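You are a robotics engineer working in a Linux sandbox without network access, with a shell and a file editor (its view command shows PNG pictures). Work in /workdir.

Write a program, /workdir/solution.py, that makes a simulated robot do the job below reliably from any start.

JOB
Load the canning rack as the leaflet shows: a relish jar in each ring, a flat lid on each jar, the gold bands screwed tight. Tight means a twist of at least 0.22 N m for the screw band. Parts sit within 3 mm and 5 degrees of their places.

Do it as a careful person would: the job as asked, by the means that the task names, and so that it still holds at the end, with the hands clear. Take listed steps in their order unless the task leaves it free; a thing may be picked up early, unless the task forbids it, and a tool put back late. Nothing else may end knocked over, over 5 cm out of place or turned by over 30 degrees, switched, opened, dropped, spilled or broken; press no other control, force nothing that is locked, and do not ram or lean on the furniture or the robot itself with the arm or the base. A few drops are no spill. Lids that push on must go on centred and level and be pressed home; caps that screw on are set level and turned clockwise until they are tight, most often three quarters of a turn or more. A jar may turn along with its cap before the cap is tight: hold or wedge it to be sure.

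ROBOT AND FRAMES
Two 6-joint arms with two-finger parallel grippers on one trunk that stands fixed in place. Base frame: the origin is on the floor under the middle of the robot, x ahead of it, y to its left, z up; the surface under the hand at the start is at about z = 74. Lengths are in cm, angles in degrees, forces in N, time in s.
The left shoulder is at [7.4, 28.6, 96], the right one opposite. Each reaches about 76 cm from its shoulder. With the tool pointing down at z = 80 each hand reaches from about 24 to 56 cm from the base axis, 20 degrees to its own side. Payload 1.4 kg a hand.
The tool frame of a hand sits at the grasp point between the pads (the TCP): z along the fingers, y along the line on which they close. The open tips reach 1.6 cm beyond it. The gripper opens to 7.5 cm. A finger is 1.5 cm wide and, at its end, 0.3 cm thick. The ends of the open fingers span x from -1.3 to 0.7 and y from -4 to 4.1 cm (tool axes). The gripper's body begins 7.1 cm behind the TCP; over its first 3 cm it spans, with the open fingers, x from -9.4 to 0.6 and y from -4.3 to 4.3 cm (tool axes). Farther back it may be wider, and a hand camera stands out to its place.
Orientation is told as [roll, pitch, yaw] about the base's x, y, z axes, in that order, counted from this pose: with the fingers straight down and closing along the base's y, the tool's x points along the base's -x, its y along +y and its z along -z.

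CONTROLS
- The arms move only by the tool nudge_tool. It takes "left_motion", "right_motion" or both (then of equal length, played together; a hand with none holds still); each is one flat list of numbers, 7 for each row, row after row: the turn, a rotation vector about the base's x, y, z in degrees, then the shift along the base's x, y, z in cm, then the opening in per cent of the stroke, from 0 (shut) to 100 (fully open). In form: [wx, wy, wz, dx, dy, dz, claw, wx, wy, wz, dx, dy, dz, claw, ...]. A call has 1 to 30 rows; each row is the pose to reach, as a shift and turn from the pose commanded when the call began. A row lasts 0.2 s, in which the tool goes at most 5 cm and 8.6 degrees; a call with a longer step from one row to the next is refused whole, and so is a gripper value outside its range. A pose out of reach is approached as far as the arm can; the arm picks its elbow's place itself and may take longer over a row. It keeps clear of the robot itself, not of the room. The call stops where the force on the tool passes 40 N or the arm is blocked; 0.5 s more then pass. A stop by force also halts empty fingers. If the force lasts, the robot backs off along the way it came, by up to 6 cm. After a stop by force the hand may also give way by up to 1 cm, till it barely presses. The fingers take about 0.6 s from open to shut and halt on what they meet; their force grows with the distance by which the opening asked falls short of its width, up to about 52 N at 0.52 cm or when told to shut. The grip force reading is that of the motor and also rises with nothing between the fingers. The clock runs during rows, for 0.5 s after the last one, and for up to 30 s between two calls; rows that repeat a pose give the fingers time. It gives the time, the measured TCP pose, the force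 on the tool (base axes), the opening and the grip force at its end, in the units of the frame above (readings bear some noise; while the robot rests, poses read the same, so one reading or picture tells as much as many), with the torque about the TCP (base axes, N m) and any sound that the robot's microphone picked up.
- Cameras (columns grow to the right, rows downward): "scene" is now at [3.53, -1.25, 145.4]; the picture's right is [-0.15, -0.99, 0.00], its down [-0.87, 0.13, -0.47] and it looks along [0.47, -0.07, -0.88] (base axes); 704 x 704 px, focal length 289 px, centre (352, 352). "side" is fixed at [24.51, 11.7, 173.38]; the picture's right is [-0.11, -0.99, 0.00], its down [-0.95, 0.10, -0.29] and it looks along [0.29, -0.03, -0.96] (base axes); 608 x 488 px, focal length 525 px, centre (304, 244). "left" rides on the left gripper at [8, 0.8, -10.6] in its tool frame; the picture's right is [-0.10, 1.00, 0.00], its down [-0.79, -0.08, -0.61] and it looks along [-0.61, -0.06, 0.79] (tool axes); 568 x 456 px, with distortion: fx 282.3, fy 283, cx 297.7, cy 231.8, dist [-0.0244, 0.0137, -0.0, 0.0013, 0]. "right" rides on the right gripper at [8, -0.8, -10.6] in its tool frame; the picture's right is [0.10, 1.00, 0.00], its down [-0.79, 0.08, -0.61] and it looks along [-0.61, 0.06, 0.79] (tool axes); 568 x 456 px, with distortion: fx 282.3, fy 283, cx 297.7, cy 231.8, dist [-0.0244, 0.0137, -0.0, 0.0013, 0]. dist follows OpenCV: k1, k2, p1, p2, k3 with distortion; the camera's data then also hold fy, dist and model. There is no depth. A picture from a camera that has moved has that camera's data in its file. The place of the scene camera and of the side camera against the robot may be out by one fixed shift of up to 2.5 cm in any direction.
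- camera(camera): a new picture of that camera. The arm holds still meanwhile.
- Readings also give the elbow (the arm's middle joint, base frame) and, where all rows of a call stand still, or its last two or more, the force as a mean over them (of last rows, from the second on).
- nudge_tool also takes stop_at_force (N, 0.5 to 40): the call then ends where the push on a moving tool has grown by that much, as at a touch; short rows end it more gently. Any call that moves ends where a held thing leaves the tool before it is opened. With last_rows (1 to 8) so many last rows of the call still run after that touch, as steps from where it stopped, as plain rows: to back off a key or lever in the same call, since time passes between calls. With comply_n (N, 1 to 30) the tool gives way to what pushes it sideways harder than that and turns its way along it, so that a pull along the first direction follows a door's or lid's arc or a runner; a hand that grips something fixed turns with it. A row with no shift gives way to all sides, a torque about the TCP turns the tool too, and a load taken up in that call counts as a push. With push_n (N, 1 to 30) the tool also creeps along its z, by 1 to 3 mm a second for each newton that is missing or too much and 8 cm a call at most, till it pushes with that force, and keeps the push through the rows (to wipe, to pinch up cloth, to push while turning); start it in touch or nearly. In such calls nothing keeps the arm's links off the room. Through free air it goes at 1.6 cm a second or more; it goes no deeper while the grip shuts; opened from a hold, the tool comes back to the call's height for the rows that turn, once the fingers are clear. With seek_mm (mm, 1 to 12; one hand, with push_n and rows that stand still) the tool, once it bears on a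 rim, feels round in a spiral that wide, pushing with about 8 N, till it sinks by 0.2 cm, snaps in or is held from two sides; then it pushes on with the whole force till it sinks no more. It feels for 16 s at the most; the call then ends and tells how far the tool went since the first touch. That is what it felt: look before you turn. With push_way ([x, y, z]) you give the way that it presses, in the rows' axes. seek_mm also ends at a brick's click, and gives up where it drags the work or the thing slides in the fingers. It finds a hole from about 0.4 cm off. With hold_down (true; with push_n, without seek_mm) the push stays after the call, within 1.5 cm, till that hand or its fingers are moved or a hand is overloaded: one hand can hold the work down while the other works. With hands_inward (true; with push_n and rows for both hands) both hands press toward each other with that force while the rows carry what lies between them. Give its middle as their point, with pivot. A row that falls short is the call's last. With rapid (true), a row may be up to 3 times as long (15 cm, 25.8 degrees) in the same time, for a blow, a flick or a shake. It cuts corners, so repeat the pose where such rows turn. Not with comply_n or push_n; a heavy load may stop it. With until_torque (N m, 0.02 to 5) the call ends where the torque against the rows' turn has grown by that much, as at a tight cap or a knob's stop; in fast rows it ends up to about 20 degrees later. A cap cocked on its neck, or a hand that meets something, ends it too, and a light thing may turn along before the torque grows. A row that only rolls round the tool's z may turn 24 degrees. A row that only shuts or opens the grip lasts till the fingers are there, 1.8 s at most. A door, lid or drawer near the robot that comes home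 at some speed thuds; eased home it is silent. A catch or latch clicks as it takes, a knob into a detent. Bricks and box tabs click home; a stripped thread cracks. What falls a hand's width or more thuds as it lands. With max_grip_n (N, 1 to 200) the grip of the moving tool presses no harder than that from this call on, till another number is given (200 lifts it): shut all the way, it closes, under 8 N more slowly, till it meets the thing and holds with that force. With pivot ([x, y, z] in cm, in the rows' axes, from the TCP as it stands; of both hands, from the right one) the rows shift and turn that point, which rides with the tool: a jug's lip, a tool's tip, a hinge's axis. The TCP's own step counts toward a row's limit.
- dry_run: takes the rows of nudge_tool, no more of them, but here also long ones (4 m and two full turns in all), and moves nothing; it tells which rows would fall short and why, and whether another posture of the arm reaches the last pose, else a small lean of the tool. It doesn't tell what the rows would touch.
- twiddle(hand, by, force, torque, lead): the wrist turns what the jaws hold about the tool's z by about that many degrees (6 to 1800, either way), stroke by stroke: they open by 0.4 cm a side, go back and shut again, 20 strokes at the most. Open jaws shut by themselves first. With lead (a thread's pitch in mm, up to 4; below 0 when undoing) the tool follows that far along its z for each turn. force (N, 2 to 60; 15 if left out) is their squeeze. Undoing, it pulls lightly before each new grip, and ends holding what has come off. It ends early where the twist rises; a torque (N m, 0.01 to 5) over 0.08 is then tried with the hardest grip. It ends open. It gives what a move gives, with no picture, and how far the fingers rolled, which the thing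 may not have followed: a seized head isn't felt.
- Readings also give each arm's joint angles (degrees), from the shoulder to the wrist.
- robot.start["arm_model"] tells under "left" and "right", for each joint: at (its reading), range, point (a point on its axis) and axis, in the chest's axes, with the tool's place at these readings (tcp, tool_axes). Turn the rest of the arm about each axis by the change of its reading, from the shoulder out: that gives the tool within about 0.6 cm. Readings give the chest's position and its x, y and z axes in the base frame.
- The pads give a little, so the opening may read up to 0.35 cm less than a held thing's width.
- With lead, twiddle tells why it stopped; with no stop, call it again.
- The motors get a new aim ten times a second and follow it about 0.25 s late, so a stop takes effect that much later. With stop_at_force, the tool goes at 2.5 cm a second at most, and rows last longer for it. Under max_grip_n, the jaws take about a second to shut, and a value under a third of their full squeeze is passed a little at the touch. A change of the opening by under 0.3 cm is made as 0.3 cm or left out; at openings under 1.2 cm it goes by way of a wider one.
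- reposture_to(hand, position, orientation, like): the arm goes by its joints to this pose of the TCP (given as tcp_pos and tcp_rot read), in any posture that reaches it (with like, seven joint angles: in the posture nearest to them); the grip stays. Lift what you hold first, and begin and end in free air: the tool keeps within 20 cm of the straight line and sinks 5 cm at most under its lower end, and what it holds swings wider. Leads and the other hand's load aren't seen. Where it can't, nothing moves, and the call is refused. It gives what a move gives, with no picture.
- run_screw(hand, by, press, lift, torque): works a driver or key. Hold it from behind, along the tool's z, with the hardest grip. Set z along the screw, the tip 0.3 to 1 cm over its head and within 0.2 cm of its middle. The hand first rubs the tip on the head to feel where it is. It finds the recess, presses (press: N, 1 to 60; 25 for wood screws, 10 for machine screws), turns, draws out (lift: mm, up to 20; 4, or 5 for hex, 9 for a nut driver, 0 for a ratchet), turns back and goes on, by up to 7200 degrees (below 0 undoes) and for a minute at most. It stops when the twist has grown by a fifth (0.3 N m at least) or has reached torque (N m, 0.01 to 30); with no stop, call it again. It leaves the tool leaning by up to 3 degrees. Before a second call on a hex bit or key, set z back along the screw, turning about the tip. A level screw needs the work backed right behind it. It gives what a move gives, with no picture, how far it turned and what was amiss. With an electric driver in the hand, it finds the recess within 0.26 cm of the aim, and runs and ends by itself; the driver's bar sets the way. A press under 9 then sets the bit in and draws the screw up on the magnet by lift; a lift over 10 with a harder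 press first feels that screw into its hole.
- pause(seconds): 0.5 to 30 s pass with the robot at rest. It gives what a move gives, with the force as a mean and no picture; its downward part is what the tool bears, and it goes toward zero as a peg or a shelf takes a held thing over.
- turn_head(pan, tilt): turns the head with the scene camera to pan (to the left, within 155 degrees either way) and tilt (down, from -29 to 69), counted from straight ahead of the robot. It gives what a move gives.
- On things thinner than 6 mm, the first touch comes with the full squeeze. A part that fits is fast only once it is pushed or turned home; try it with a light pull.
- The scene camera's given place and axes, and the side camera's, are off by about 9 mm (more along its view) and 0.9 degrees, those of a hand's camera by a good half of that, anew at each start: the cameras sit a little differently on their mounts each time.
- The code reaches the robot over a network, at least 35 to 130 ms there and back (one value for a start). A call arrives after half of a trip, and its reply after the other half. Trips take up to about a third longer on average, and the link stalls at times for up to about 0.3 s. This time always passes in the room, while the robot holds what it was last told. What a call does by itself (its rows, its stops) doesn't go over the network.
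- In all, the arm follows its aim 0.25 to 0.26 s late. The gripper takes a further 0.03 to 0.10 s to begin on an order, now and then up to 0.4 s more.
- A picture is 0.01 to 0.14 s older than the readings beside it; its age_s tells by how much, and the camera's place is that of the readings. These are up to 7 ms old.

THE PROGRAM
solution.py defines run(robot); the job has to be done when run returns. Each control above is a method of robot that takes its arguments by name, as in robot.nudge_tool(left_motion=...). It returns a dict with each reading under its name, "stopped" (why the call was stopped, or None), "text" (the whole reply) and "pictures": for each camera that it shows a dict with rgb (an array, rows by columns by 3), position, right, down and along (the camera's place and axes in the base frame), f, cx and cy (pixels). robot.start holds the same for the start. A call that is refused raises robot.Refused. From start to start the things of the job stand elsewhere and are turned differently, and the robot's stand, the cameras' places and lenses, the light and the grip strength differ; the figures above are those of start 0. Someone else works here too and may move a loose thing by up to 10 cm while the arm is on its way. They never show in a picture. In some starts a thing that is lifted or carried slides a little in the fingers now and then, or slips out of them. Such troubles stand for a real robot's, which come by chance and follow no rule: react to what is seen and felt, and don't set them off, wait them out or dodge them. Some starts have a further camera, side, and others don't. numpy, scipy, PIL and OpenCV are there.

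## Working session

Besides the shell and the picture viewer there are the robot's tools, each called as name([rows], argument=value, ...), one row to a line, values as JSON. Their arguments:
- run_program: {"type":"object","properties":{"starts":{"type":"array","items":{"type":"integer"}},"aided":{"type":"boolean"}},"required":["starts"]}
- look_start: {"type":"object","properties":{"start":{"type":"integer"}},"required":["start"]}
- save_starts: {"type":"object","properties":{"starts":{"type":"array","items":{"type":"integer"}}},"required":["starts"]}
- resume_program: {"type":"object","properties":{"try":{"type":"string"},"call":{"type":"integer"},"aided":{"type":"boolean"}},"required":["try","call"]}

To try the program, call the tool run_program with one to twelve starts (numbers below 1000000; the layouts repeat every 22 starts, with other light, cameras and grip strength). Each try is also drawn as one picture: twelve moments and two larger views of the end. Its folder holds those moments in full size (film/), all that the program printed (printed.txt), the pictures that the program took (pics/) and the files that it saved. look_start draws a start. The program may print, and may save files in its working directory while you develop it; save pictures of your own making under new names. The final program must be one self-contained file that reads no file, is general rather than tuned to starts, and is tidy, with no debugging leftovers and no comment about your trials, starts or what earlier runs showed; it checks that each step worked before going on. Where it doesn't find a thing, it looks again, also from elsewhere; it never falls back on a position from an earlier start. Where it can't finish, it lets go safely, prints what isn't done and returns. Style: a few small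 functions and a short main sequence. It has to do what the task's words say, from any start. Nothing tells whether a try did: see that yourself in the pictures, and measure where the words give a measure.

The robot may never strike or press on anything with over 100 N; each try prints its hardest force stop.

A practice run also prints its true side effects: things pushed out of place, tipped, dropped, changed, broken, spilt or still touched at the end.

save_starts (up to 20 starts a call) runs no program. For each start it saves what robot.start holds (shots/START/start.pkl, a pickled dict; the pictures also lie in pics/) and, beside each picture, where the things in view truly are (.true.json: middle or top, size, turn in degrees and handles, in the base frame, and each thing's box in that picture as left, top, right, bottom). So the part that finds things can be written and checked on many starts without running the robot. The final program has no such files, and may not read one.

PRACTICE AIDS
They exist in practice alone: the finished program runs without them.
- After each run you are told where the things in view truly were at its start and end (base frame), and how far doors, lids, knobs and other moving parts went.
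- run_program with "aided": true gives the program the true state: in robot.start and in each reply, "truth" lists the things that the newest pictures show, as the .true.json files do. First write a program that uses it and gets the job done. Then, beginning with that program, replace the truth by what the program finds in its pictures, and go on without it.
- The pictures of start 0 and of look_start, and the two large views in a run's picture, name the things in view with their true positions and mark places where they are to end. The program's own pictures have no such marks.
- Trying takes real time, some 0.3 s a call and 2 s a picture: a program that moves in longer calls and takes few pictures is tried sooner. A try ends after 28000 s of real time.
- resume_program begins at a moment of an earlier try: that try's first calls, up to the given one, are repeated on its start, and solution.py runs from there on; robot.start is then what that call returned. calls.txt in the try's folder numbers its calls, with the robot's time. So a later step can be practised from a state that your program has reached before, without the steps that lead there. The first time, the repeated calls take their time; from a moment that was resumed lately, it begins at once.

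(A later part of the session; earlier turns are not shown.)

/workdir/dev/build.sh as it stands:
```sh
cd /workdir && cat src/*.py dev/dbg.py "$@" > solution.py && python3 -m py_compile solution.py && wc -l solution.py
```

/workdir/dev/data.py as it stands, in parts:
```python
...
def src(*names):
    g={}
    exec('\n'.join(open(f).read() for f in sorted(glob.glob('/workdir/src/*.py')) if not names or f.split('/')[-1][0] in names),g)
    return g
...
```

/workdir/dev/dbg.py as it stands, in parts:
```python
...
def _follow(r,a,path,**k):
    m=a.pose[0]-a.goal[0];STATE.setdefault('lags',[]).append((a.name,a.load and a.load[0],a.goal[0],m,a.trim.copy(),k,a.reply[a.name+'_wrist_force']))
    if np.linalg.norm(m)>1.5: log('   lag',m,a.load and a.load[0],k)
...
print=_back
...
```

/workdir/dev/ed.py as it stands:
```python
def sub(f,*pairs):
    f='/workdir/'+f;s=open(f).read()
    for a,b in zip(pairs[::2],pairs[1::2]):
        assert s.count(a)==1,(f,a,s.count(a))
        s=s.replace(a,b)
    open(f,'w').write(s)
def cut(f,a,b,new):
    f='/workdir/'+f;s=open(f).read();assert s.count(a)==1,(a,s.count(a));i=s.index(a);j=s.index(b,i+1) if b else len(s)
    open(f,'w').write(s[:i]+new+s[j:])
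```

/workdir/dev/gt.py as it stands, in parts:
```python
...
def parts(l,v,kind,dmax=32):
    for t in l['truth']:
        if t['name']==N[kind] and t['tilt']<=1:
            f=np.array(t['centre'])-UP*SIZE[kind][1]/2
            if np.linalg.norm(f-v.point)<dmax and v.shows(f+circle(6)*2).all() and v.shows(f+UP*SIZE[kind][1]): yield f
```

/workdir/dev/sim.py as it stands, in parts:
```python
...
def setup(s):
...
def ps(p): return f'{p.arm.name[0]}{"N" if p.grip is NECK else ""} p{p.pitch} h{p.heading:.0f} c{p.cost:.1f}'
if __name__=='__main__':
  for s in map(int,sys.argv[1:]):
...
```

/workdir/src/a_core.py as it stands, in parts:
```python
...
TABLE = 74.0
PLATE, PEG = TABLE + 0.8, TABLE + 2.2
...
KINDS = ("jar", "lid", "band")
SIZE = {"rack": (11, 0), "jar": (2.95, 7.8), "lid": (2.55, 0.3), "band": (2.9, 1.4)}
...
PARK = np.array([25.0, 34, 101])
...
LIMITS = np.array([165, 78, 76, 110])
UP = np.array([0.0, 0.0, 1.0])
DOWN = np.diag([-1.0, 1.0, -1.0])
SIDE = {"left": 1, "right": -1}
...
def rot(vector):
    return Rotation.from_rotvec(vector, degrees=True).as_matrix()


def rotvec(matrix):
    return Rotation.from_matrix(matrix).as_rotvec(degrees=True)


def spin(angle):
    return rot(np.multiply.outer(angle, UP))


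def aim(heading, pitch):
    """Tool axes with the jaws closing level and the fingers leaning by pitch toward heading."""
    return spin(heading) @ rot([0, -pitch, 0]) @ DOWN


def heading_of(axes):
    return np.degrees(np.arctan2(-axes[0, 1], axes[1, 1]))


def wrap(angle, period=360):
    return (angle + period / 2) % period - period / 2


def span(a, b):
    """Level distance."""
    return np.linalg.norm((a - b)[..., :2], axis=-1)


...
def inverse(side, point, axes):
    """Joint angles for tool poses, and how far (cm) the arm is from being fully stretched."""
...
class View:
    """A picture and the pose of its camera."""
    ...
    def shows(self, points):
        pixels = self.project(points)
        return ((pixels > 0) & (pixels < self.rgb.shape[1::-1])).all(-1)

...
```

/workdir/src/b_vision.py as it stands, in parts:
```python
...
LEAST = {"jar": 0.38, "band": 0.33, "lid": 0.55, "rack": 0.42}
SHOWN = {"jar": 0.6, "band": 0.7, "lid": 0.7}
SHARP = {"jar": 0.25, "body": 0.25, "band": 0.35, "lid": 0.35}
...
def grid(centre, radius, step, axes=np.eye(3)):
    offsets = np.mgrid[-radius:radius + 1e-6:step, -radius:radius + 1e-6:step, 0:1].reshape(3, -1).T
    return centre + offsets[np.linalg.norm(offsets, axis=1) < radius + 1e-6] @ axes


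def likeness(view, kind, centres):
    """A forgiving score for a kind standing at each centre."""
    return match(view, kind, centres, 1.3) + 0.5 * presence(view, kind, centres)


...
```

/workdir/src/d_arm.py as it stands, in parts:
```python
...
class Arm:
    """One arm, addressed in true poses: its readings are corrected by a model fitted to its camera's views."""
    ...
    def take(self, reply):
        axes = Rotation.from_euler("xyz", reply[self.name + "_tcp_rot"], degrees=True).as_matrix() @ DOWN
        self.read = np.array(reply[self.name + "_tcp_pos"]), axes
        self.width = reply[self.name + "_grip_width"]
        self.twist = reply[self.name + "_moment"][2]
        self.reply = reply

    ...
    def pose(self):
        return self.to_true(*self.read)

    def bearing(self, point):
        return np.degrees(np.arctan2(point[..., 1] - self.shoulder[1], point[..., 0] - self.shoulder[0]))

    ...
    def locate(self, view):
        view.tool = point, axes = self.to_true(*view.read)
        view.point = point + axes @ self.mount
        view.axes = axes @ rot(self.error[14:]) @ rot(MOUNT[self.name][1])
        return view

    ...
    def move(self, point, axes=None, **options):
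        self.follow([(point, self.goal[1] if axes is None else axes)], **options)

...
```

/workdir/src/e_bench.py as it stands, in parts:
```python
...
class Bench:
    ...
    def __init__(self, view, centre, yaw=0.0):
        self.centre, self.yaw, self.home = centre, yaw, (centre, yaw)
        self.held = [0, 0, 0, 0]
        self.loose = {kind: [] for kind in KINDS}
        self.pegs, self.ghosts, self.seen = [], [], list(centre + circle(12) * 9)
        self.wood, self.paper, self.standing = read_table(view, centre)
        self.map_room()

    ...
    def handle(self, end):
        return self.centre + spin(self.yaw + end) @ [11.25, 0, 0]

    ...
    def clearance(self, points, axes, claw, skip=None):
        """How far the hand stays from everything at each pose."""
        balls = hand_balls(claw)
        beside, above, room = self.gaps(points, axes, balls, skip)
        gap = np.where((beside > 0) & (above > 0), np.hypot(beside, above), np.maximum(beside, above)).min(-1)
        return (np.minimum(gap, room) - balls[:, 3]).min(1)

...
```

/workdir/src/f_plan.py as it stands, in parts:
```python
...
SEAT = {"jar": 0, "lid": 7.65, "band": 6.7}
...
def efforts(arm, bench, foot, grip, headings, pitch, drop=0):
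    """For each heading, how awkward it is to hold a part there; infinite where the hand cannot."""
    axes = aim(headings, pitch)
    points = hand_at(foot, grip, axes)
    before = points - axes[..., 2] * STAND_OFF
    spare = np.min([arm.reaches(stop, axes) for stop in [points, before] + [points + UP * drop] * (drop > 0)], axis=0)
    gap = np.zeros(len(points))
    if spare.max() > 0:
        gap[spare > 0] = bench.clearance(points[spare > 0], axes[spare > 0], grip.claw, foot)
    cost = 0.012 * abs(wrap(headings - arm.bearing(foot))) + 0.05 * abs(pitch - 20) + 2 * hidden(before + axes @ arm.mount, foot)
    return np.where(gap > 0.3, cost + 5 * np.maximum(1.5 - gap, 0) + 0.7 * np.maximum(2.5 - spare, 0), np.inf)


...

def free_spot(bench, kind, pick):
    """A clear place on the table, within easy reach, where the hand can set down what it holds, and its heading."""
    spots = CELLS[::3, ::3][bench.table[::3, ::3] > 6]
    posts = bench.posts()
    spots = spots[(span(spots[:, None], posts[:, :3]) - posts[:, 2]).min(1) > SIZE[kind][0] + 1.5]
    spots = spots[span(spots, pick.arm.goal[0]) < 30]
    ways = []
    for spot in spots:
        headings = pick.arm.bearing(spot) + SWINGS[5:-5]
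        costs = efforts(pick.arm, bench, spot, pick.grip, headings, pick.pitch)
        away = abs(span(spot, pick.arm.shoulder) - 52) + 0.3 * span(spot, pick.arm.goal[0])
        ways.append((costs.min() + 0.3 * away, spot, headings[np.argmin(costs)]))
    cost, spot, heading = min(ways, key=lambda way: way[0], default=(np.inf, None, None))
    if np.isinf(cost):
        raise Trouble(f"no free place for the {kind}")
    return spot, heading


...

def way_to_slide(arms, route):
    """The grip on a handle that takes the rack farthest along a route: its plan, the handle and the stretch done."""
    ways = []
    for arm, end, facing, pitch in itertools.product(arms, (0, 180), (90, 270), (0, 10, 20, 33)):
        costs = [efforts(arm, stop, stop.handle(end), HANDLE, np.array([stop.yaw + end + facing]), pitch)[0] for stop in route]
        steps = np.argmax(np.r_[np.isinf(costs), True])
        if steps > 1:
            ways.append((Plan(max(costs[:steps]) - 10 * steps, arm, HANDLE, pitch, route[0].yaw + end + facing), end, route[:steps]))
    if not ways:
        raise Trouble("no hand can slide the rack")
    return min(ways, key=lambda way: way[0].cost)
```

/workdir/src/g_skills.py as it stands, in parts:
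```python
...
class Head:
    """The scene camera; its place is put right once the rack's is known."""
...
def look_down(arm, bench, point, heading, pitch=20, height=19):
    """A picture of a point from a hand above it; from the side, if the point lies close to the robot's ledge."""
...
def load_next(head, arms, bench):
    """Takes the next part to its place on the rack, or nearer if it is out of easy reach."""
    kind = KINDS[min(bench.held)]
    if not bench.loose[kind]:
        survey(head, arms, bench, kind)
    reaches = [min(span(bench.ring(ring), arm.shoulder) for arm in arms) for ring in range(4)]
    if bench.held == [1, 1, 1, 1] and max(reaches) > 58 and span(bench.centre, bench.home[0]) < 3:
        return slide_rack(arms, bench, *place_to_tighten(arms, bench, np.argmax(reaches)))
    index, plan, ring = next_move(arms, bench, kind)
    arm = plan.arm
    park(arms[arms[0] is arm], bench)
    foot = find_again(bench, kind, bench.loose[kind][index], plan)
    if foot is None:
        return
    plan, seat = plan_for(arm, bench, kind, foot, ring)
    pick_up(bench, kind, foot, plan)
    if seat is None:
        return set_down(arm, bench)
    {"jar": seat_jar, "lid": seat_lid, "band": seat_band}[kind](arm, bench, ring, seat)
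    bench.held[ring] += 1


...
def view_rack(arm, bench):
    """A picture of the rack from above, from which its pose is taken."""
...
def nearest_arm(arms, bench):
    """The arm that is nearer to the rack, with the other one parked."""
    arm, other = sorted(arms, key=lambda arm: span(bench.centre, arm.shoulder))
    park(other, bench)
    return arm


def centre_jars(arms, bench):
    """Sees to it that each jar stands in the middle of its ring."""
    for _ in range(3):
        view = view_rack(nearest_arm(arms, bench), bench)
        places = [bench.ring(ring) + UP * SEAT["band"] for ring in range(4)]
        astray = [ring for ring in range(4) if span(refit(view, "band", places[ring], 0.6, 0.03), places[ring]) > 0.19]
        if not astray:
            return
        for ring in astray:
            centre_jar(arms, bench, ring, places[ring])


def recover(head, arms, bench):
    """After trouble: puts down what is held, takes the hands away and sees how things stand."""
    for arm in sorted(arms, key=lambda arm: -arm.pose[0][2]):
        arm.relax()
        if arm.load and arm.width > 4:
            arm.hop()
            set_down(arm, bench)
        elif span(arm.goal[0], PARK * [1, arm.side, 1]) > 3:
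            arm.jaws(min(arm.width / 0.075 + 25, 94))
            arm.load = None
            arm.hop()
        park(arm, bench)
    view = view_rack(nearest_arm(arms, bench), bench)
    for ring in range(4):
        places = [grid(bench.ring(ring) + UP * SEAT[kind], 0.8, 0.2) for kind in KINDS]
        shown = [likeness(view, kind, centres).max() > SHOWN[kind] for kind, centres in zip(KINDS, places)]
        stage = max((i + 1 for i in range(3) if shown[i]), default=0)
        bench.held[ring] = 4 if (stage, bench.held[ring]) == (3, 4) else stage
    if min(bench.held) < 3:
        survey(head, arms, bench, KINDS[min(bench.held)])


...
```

```bash
cd /workdir/dev; python3 - <<'E'
from ed import *
sub('src/f_plan.py', "for stop in [points, before] + [points + UP * drop] * (drop > 0)], axis=0)", "for stop in (points, before, points + UP * drop)], axis=0)")
sub('src/b_vision.py', 'SHOWN = {"jar": 0.6, "band": 0.7, "lid": 0.7}', 'SHOWN = {"jar": 0.3, "band": 0.45, "lid": 0.46}')
sub('src/e_bench.py', "        self.held = [0, 0, 0, 0]\n", "        self.held, self.focus = [0, 0, 0, 0], None\n")
sub('src/g_skills.py', '''    view = view_rack(nearest_arm(arms, bench), bench)
    for ring in range(4):
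        places = [grid(bench.ring(ring) + UP * SEAT[kind], 0.8, 0.2) for kind in KINDS]
        shown = [likeness(view, kind, centres).max() > SHOWN[kind] for kind, centres in zip(KINDS, places)]
        stage = max((i + 1 for i in range(3) if shown[i]), default=0)
        bench.held[ring] = 4 if (stage, bench.held[ring]) == (3, 4) else stage
''', '''    arm = nearest_arm(arms, bench)
    view_rack(arm, bench)
    if bench.focus is not None:
        bench.held[bench.focus], bench.focus = read_ring(arm, bench, bench.focus), None
''', '''def recover(head''', '''def read_ring(arm, bench, ring):
    """How many of jar, lid and band a ring holds, seen from above."""
    foot = bench.ring(ring)
    view = look_down(arm, bench, foot + UP * SEAT["lid"], arm.bearing(foot), 15, 16)
    shown = [likeness(view, kind, grid(foot + UP * SEAT[kind], 0.8, 0.2)).max() > SHOWN[kind] for kind in KINDS]
    return max((stage + 1 for stage in range(3) if shown[stage]), default=0)


def recover(head''', '''    {"jar": seat_jar, "lid": seat_lid, "band": seat_band}[kind](arm, bench, ring, seat)
    bench.held[ring] += 1
''', '''    bench.focus = ring
    {"jar": seat_jar, "lid": seat_lid, "band": seat_band}[kind](arm, bench, ring, seat)
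    bench.held[ring], bench.focus = bench.held[ring] + 1, None
''')
E
cat > mock.py <<'E'
"""Offline run of the whole program against a kinematic stand-in: mock.py [-v] [-f SEED] STARTS"""
from data import *
import time,traceback,types
import sim
G=src();globals().update(G)
NAMES=sim.NAMES
args=sys.argv[1:];V='-v' in args;FAULT='-f' in args
class Refused(Exception): pass
class World:
    Refused=Refused
    def __init__(w,s):
        w.start=pickle.load(open(f'/workdir/shots/{s%22}/start.pkl','rb'));w.t=0;w.calls=0;w.rng=np.random.default_rng(s)
        sim.Bench=Bench;sim.View=View;sim.Arm=Arm
        arms,b=sim.setup(s%22);w.parts=[dict(kind=k,foot=f.copy(),ring=None,turn=0,hand=None) for k in KINDS for f in b.loose[k]]
        while sum(p['kind']=='jar' for p in w.parts)<4: w.parts.append(dict(kind='jar',foot=np.array([42.,62,74]),ring=None,turn=0,hand=None))
        w.pegs=list(b.pegs);b.loose={k:[] for k in KINDS};b.pegs=[];w.bench=b;w.true=copy.copy(b);w.true.held=[0]*4
        w.pose={a.name:a.read for a in arms};w.width={n:7.5 for n in SIDE};w.hold={n:None for n in SIDE};w.tw={n:0 for n in SIDE};w.events=[];w.bumps={}
    def foot(w,p): return p['foot'] if p['ring'] is None else w.true.ring(p['ring'])+UP*SEAT[p['kind']]
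    def reply(w,stopped=None,text=''):
        r=dict(stopped=stopped,text=text,time_s=w.t)
        for n,(p,a) in w.pose.items(): r.update({n+'_tcp_pos':list(p),n+'_tcp_rot':Rotation.from_matrix(a@DOWN).as_euler('xyz',degrees=True),n+'_grip_width':w.width[n],n+'_moment':[0,0,w.tw[n]],n+'_wrist_force':[0,0,0]})
        return r
    def drop(w,n):
        p=w.hold[n][0];w.hold[n]=None
        if p=='rack' or p['ring'] is not None: return
        p['hand']=None
        for i in range(4):
            if span(p['foot'],w.true.ring(i))<.6 and w.true.held[i]==KINDS.index(p['kind']): p['ring']=i;w.true.held[i]+=1;return
        if span(p['foot'],w.true.centre)<14: p['foot']=w.true.centre+(p['foot']-w.true.centre)*15/span(p['foot'],w.true.centre)
        p['foot']=p['foot']*[1,1,0]+UP*TABLE
    def bump(w,n,p,a,claw):
        b=w.true;b.loose={k:[q['foot'] for q in w.parts if q['kind']==k and q['ring'] is None and not q['hand']] for k in KINDS};b.pegs=w.pegs
        near=min([w.foot(q) for q in w.parts if not q['hand']],key=lambda f:span(f,p))
        c=b.clearance(p[None],a,max(w.width[n]/.075,5),near if span(near,p)<6 else None)[0]
        if c<-.1 and w.width[n]>3.5:
            k=[f.name for f in traceback.extract_stack()];k='/'.join(x for x in k[k.index('work')+1:-4]) if 'work' in k else 'x';w.bumps[k]=round(min(c,w.bumps.get(k,0)),1)
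    def nudge_tool(w,max_grip_n=None,**k):
        (n,rows),=k.items();n=n.split('_')[0];rows=np.reshape(rows,(-1,7));P,A=w.pose[n];w.calls+=1;w.t+=.7
        assert len(rows)<=30 and np.isfinite(rows).all()
        if not(0<=rows[:,6].min() and rows[:,6].max()<=100): raise Refused('claw')
        for row in rows:
            p,a=P+row[3:6],rot(row[:3])@A;p0,a0=w.pose[n];w.t+=.2
            if np.linalg.norm(p-p0)>5 or np.linalg.norm(rotvec(a@a0.T))>8.6: raise Refused(f'step {p-p0} {rotvec(a@a0.T)}')
            j,slack=inverse(SIDE[n],p,a)
            if slack<-.3 or (abs(j[2:])>LIMITS+12).any(): return w.reply(None,f'out of reach {j} {slack}')
            w.pose[n]=p,a;w.bump(n,p,a,row[6]);w.tw[n]=0
            if w.hold[n]:
                q,rel,h=w.hold[n]
                if q=='rack': w.true.centre=(p+a@rel)*[1,1,0]+UP*PLATE;w.true.yaw+=wrap(heading_of(a)-heading_of(a0))
                elif q['ring'] is None:
                    q['foot']=p+a@rel
                    if FAULT and w.rng.random()<.0015: w.events.append('slip '+q['kind']);w.drop(n);w.width[n]=0;return w.reply('slipped')
                if q!='rack' and q['kind']=='band' and (q['ring'] is not None or q['foot'][2]<PLATE+7.4 and span(q['foot'],w.true.centre)<8):
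                    q['turn']-=wrap(heading_of(a)-heading_of(a0));w.tw[n]=.5*(q['turn']>452 and wrap(heading_of(a)-h)<-5)
            if row[6]==0 and w.width[n]>0 and not w.hold[n]:
                pad=p+a@[0,0,1.1];w.width[n]=0
                for q in sorted(w.parts,key=lambda q:'band lid jar'.index(q['kind'])):
                    f=w.foot(q)
                    if span(f,pad)<1.6 and -.6<pad[2]-f[2]<SIZE[q['kind']][1]+.6:
                        w.hold[n]=q,(f-p)@a,heading_of(a);q['hand']=n if q['ring'] is None else None
                        w.width[n]={'jar':5.3 if pad[2]-f[2]>6.5 else 5.8,'lid':5.05,'band':5.7}[q['kind']];break
                else:
                    if min(span(w.true.handle(e),p) for e in(0,180))<1.5: w.hold[n]='rack',(w.true.centre-p)@a,0;w.width[n]=.3
            elif row[6]>0:
                w.width[n]=row[6]*.075
                if w.hold[n]: w.drop(n)
        if FAULT and w.rng.random()<.01:
            free=[q for q in w.parts if q['ring'] is None and not q['hand'] and q['kind']!='lid']
            if free:
                q=min(free,key=lambda q:span(q['foot'],w.pose[n][0]));f=q['foot']+spin(w.rng.uniform(0,360))@[6,0,0]
                if span(f,w.true.centre)>15 and all(span(f,o['foot'])>8 for o in w.parts if o is not q) and w.true.table[int(f[0]),int(f[1])+75]>4: q['foot']=f;w.events.append('moved '+q['kind'])
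        return w.reply()
def picture(p,a,size,f):
    return View(dict(rgb=np.zeros((*size,1)),position=p,right=a[:,0],down=a[:,1],along=a[:,2],f=f,cx=size[1]/2,cy=size[0]/2))
def install(w):
    def look(arm):
        v=picture(UP,np.eye(3),(456,568),282);v.read=w.pose[arm.name];return arm.locate(v)
    def feet(v,kind): return [w.foot(q) for q in w.parts if q['kind']==kind.replace('body','jar') and v.shows(w.foot(q)+UP*SIZE[q['kind']][1]/2)]
    def fit(v,kind,guess,radius,doubt=.3):
        F=[f for f in feet(v,kind) if span(f,guess)<radius+.3 and abs(f[2]-guess[2])<1]
        return (F[0]+w.rng.normal(0,.02,3),.6) if F else (guess,.05)
    def spot(v,kind,cells,count):
        return [f+w.rng.normal(0,.1,3)*[1,1,0] for f in feet(v,kind) if len(cells) and np.linalg.norm(cells-f,axis=1).min()<.7 and span(f,w.true.centre)>9][:count]
    def prepare(head,arms):
        for arm in arms: arm.move(PARK*[1,arm.side,1],aim(0,10),speed=18)
        w.bench.home=w.bench.centre,w.bench.yaw;return w.bench
    def sight_rack(v,c,yaw):
        if v.shows(grid(w.true.centre,9,1.4)).sum()<45: return None
        R=spin(yaw+wrap(w.true.yaw-yaw,90));return (v.point-w.true.centre)@R,R.T@v.axes
    Arm.look=look;Arm.pressing=lambda s,p,a,f:(p,a);Head.look=lambda s:picture(np.array([3.5,0,145]),np.array([[0,-1,0],[-.87,0,-.5],[.5,0,-.87]]).T,(704,704),200)
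    def say(*a):
        tb=sys.exc_info()[2];w.events.append(' '.join(map(str,a))+(' @'+'/'.join(f.name for f in traceback.extract_tb(tb)[2:]) if tb else ''))
    G.update(fit=fit,spot=spot,prepare=prepare,sight_rack=sight_rack,blank=lambda *a:0,print=say,likeness=lambda v,k,c:np.array([fit(v,k,c.mean(0),.8)[1]]))
    for n in('way_to_slide','free_spot'):
        def g(*a,n=n):
            r=globals()[n](*a);w.events.append('relay' if n=='free_spot' else f'slide{r[0].arm.name[0]}{r[0].pitch}({span(r[2][0].centre,r[2][-1].centre):.0f},{r[2][-1].yaw-r[2][0].yaw:.0f})');return r
        G[n]=g
if __name__=='__main__':
  for s in [int(a) for a in args if a.isdigit()]:
    t0=time.time();w=World(s);install(w)
    try: G['run'](w)
    except Exception: traceback.print_exc(limit=-4)
    ev=[f'{k} x{len(list(g))}' if (g:=list(g)) and len(g)>1 else k for k,g in itertools.groupby(w.events)]
    print(s,'OK' if w.bench.held==[4]*4 and w.true.held==[3]*4 else 'FAIL',w.bench.held,w.true.held,f'{w.t:.0f}s {w.calls} calls cpu {time.time()-t0:.0f} home {span(w.true.centre,sim.setup(s%22)[1].centre):.0f}',' | '.join(ev),w.bumps,flush=True)
E
timeout 550 python3 mock.py 1 0
```

```text
  File "/workdir/dev/mock.py", line 103
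    ev=[f'{k} x{len(list(g))}' if (g:=list(g)) and len(g)>1 else k for k,g in itertools.groupby(w.events)]
                                   ^
SyntaxError: assignment expression cannot rebind comprehension iteration variable 'g'
```

```bash
cd /workdir/dev; python3 - <<'E'
s=open('mock.py').read()
s=s.replace("""ev=[f'{k} x{len(list(g))}' if (g:=list(g)) and len(g)>1 else k for k,g in itertools.groupby(w.events)]""","""ev=[k+f' x{n}'*(n>1) for k,n in [(k,len(list(g))) for k,g in itertools.groupby(w.events)]]""")
open('mock.py','w').write(s)
E
grep -c "read_ring" ../src/g_skills.py; timeout 550 python3 mock.py 1 0
```

```text
2
1 OK [4, 4, 4, 4] [3, 3, 3, 3] 797s 325 calls cpu 23 home 0 the rack is not where it should be @load_next/seat_jar/bring_over | relay {}
0 FAIL [0, 0, 0, 0] [0, 0, 0, 0] 501s 207 calls cpu 25 home 0 the rack is not where it should be @load_next/seat_jar/bring_over | relay | the rack is not where it should be @load_next/seat_jar/bring_over | relay | the rack is not where it should be @load_next/seat_jar/bring_over | relay | the rack is not where it should be @load_next/seat_jar/bring_over | relay | the rack is not where it should be @load_next/seat_jar/bring_over | relay | the rack is not where it should be @load_next/seat_jar/bring_over | relay | the rack is not where it should be @load_next/seat_jar/bring_over | relay | the rack is not where it should be @load_next/seat_jar/bring_over | relay | the rack is not where it should be @load_next/seat_jar/bring_over | relay | the rack is not where it should be @load_next/seat_jar/bring_over | relay | the rack is not where it should be @load_next/seat_jar/bring_over | relay | the rack is not where it should be @load_next/seat_jar/bring_over {}
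```

```bash
cd /workdir/dev; sed -i 's/grid(w.true.centre,9,1.4)).sum()<45/grid(w.true.centre,10,1.4)).sum()<25/' mock.py; (timeout 570 python3 mock.py 0 2 4 6 8 10 12 14 16 18 20 > /tmp/m0.txt 2>&1 &  timeout 570 python3 mock.py 1 3 5 7 9 11 13 15 17 19 21 > /tmp/m1.txt 2>&1; wait); cat /tmp/m0.txt /tmp/m1.txt | cut -c1-700
```

```text
0 OK [4, 4, 4, 4] [3, 3, 3, 3] 874s 371 calls cpu 29 home 0 relay | slidel20(10,-15) | slidel20(10,15) {}
2 OK [4, 4, 4, 4] [3, 3, 3, 3] 806s 350 calls cpu 22 home 0  {}
4 OK [4, 4, 4, 4] [3, 3, 3, 3] 776s 324 calls cpu 24 home 0  {}
6 OK [4, 4, 4, 4] [3, 3, 3, 3] 813s 341 calls cpu 27 home 0 relay {}
8 OK [4, 4, 4, 4] [3, 3, 3, 3] 901s 394 calls cpu 26 home 0 relay | slidel20(2,-15) | slidel20(2,15) {'tighten_next/tighten/take_hold/travel': np.float64(-1.1), 'tighten_next/tighten/take_hold/grasp/approach': np.float64(-0.9), 'tighten_next/tighten/let_go/move': np.float64(-1.1), 'tighten_next/tighten/park/travel': np.float64(-0.6)}
10 OK [4, 4, 4, 4] [3, 3, 3, 3] 907s 383 calls cpu 24 home 0 relay x2 | slidel20(4,-30) | slidel20(4,30) {}
12 FAIL [0, 1, 1, 1] [0, 1, 1, 1] 195s 84 calls cpu 9 home 0 no hand can get at a jar @load_next/next_move x11 | the left hand cannot get at the jar @load_next/plan_for {}
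14 OK [4, 4, 4, 4] [3, 3, 3, 3] 910s 400 calls cpu 23 home 0 slidel20(3,0) x2 | slidel20(6,-0) {}
16 OK [4, 4, 4, 4] [3, 3, 3, 3] 890s 376 calls cpu 24 home 0 relay x2 | slidel20(7,-30) | slidel20(7,30) {}
18 OK [4, 4, 4, 4] [3, 3, 3, 3] 912s 399 calls cpu 26 home 0 relay | slidel20(8,0) | slidel20(9,0) {'tighten_next/tighten/take_hold/travel': np.float64(-3.0), 'tighten_next/tighten/take_hold/grasp/approach': np.float64(-2.8), 'tighten_next/tighten/let_go/move': np.float64(-3.0), 'tighten_next/tighten/park/travel': np.float64(-2.6)}
20 OK [4, 4, 4, 4] [3, 3, 3, 3] 911s 384 calls cpu 27 home 0 relay | slidel20(6,-45) | relay | slidel20(0,75) | slidel20(6,-30) {'x': np.float64(-12.0)}
1 OK [4, 4, 4, 4] [3, 3, 3, 3] 757s 307 calls cpu 24 home 0  {}
3 OK [4, 4, 4, 4] [3, 3, 3, 3] 1013s 397 calls cpu 34 home 0 relay | slidel0(6,-111) | slidel20(2,-39) | slidel0(0,102) | slidel20(0,63) | slidel20(0,-75) | slidel20(0,165) | slidel20(8,-105) {}
5 OK [4, 4, 4, 4] [3, 3, 3, 3] 882s 370 calls cpu 22 home 0 relay | slidel20(5,-45) | slidel20(5,45) {}
7 OK [4, 4, 4, 4] [3, 3, 3, 3] 892s 355 calls cpu 30 home 0 slidel10(3,-105) | slidel20(0,-90) | slidel20(0,120) | slidel20(3,75) {}
9 OK [4, 4, 4, 4] [3, 3, 3, 3] 764s 315 calls cpu 22 home 0  {}
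11 OK [4, 4, 4, 4] [3, 3, 3, 3] 853s 355 calls cpu 23 home 3 relay | slider20(3,15) {'x': np.float64(-1.1)}
13 OK [4, 4, 4, 4] [3, 3, 3, 3] 778s 319 calls cpu 21 home 0  {}
15 OK [4, 4, 4, 4] [3, 3, 3, 3] 869s 361 calls cpu 23 home 0 relay x2 | slider20(1,-15) | slider20(1,15) {'load_next/pick_up/travel': np.float64(-1.2), 'load_next/pick_up/grasp/approach': np.float64(-1.5)}
17 OK [4, 4, 4, 4] [3, 3, 3, 3] 890s 382 calls cpu 21 home 0 relay x2 | slidel20(0,-15) {}
19 OK [4, 4, 4, 4] [3, 3, 3, 3] 841s 350 calls cpu 19 home 0 slidel20(0,-15) | slidel20(0,15) {}
21 OK [4, 4, 4, 4] [3, 3, 3, 3] 862s 345 calls cpu 22 home 0 relay | slidel20(2,15) | slidel20(2,-15) {}
```

```bash
cd /workdir; sh dev/build.sh; python3 dev/lint.py
```

```text
1504 solution.py
unused ['run']
Arm unused []
Bench unused []
View unused []
Head unused []
long [517, 879]
```

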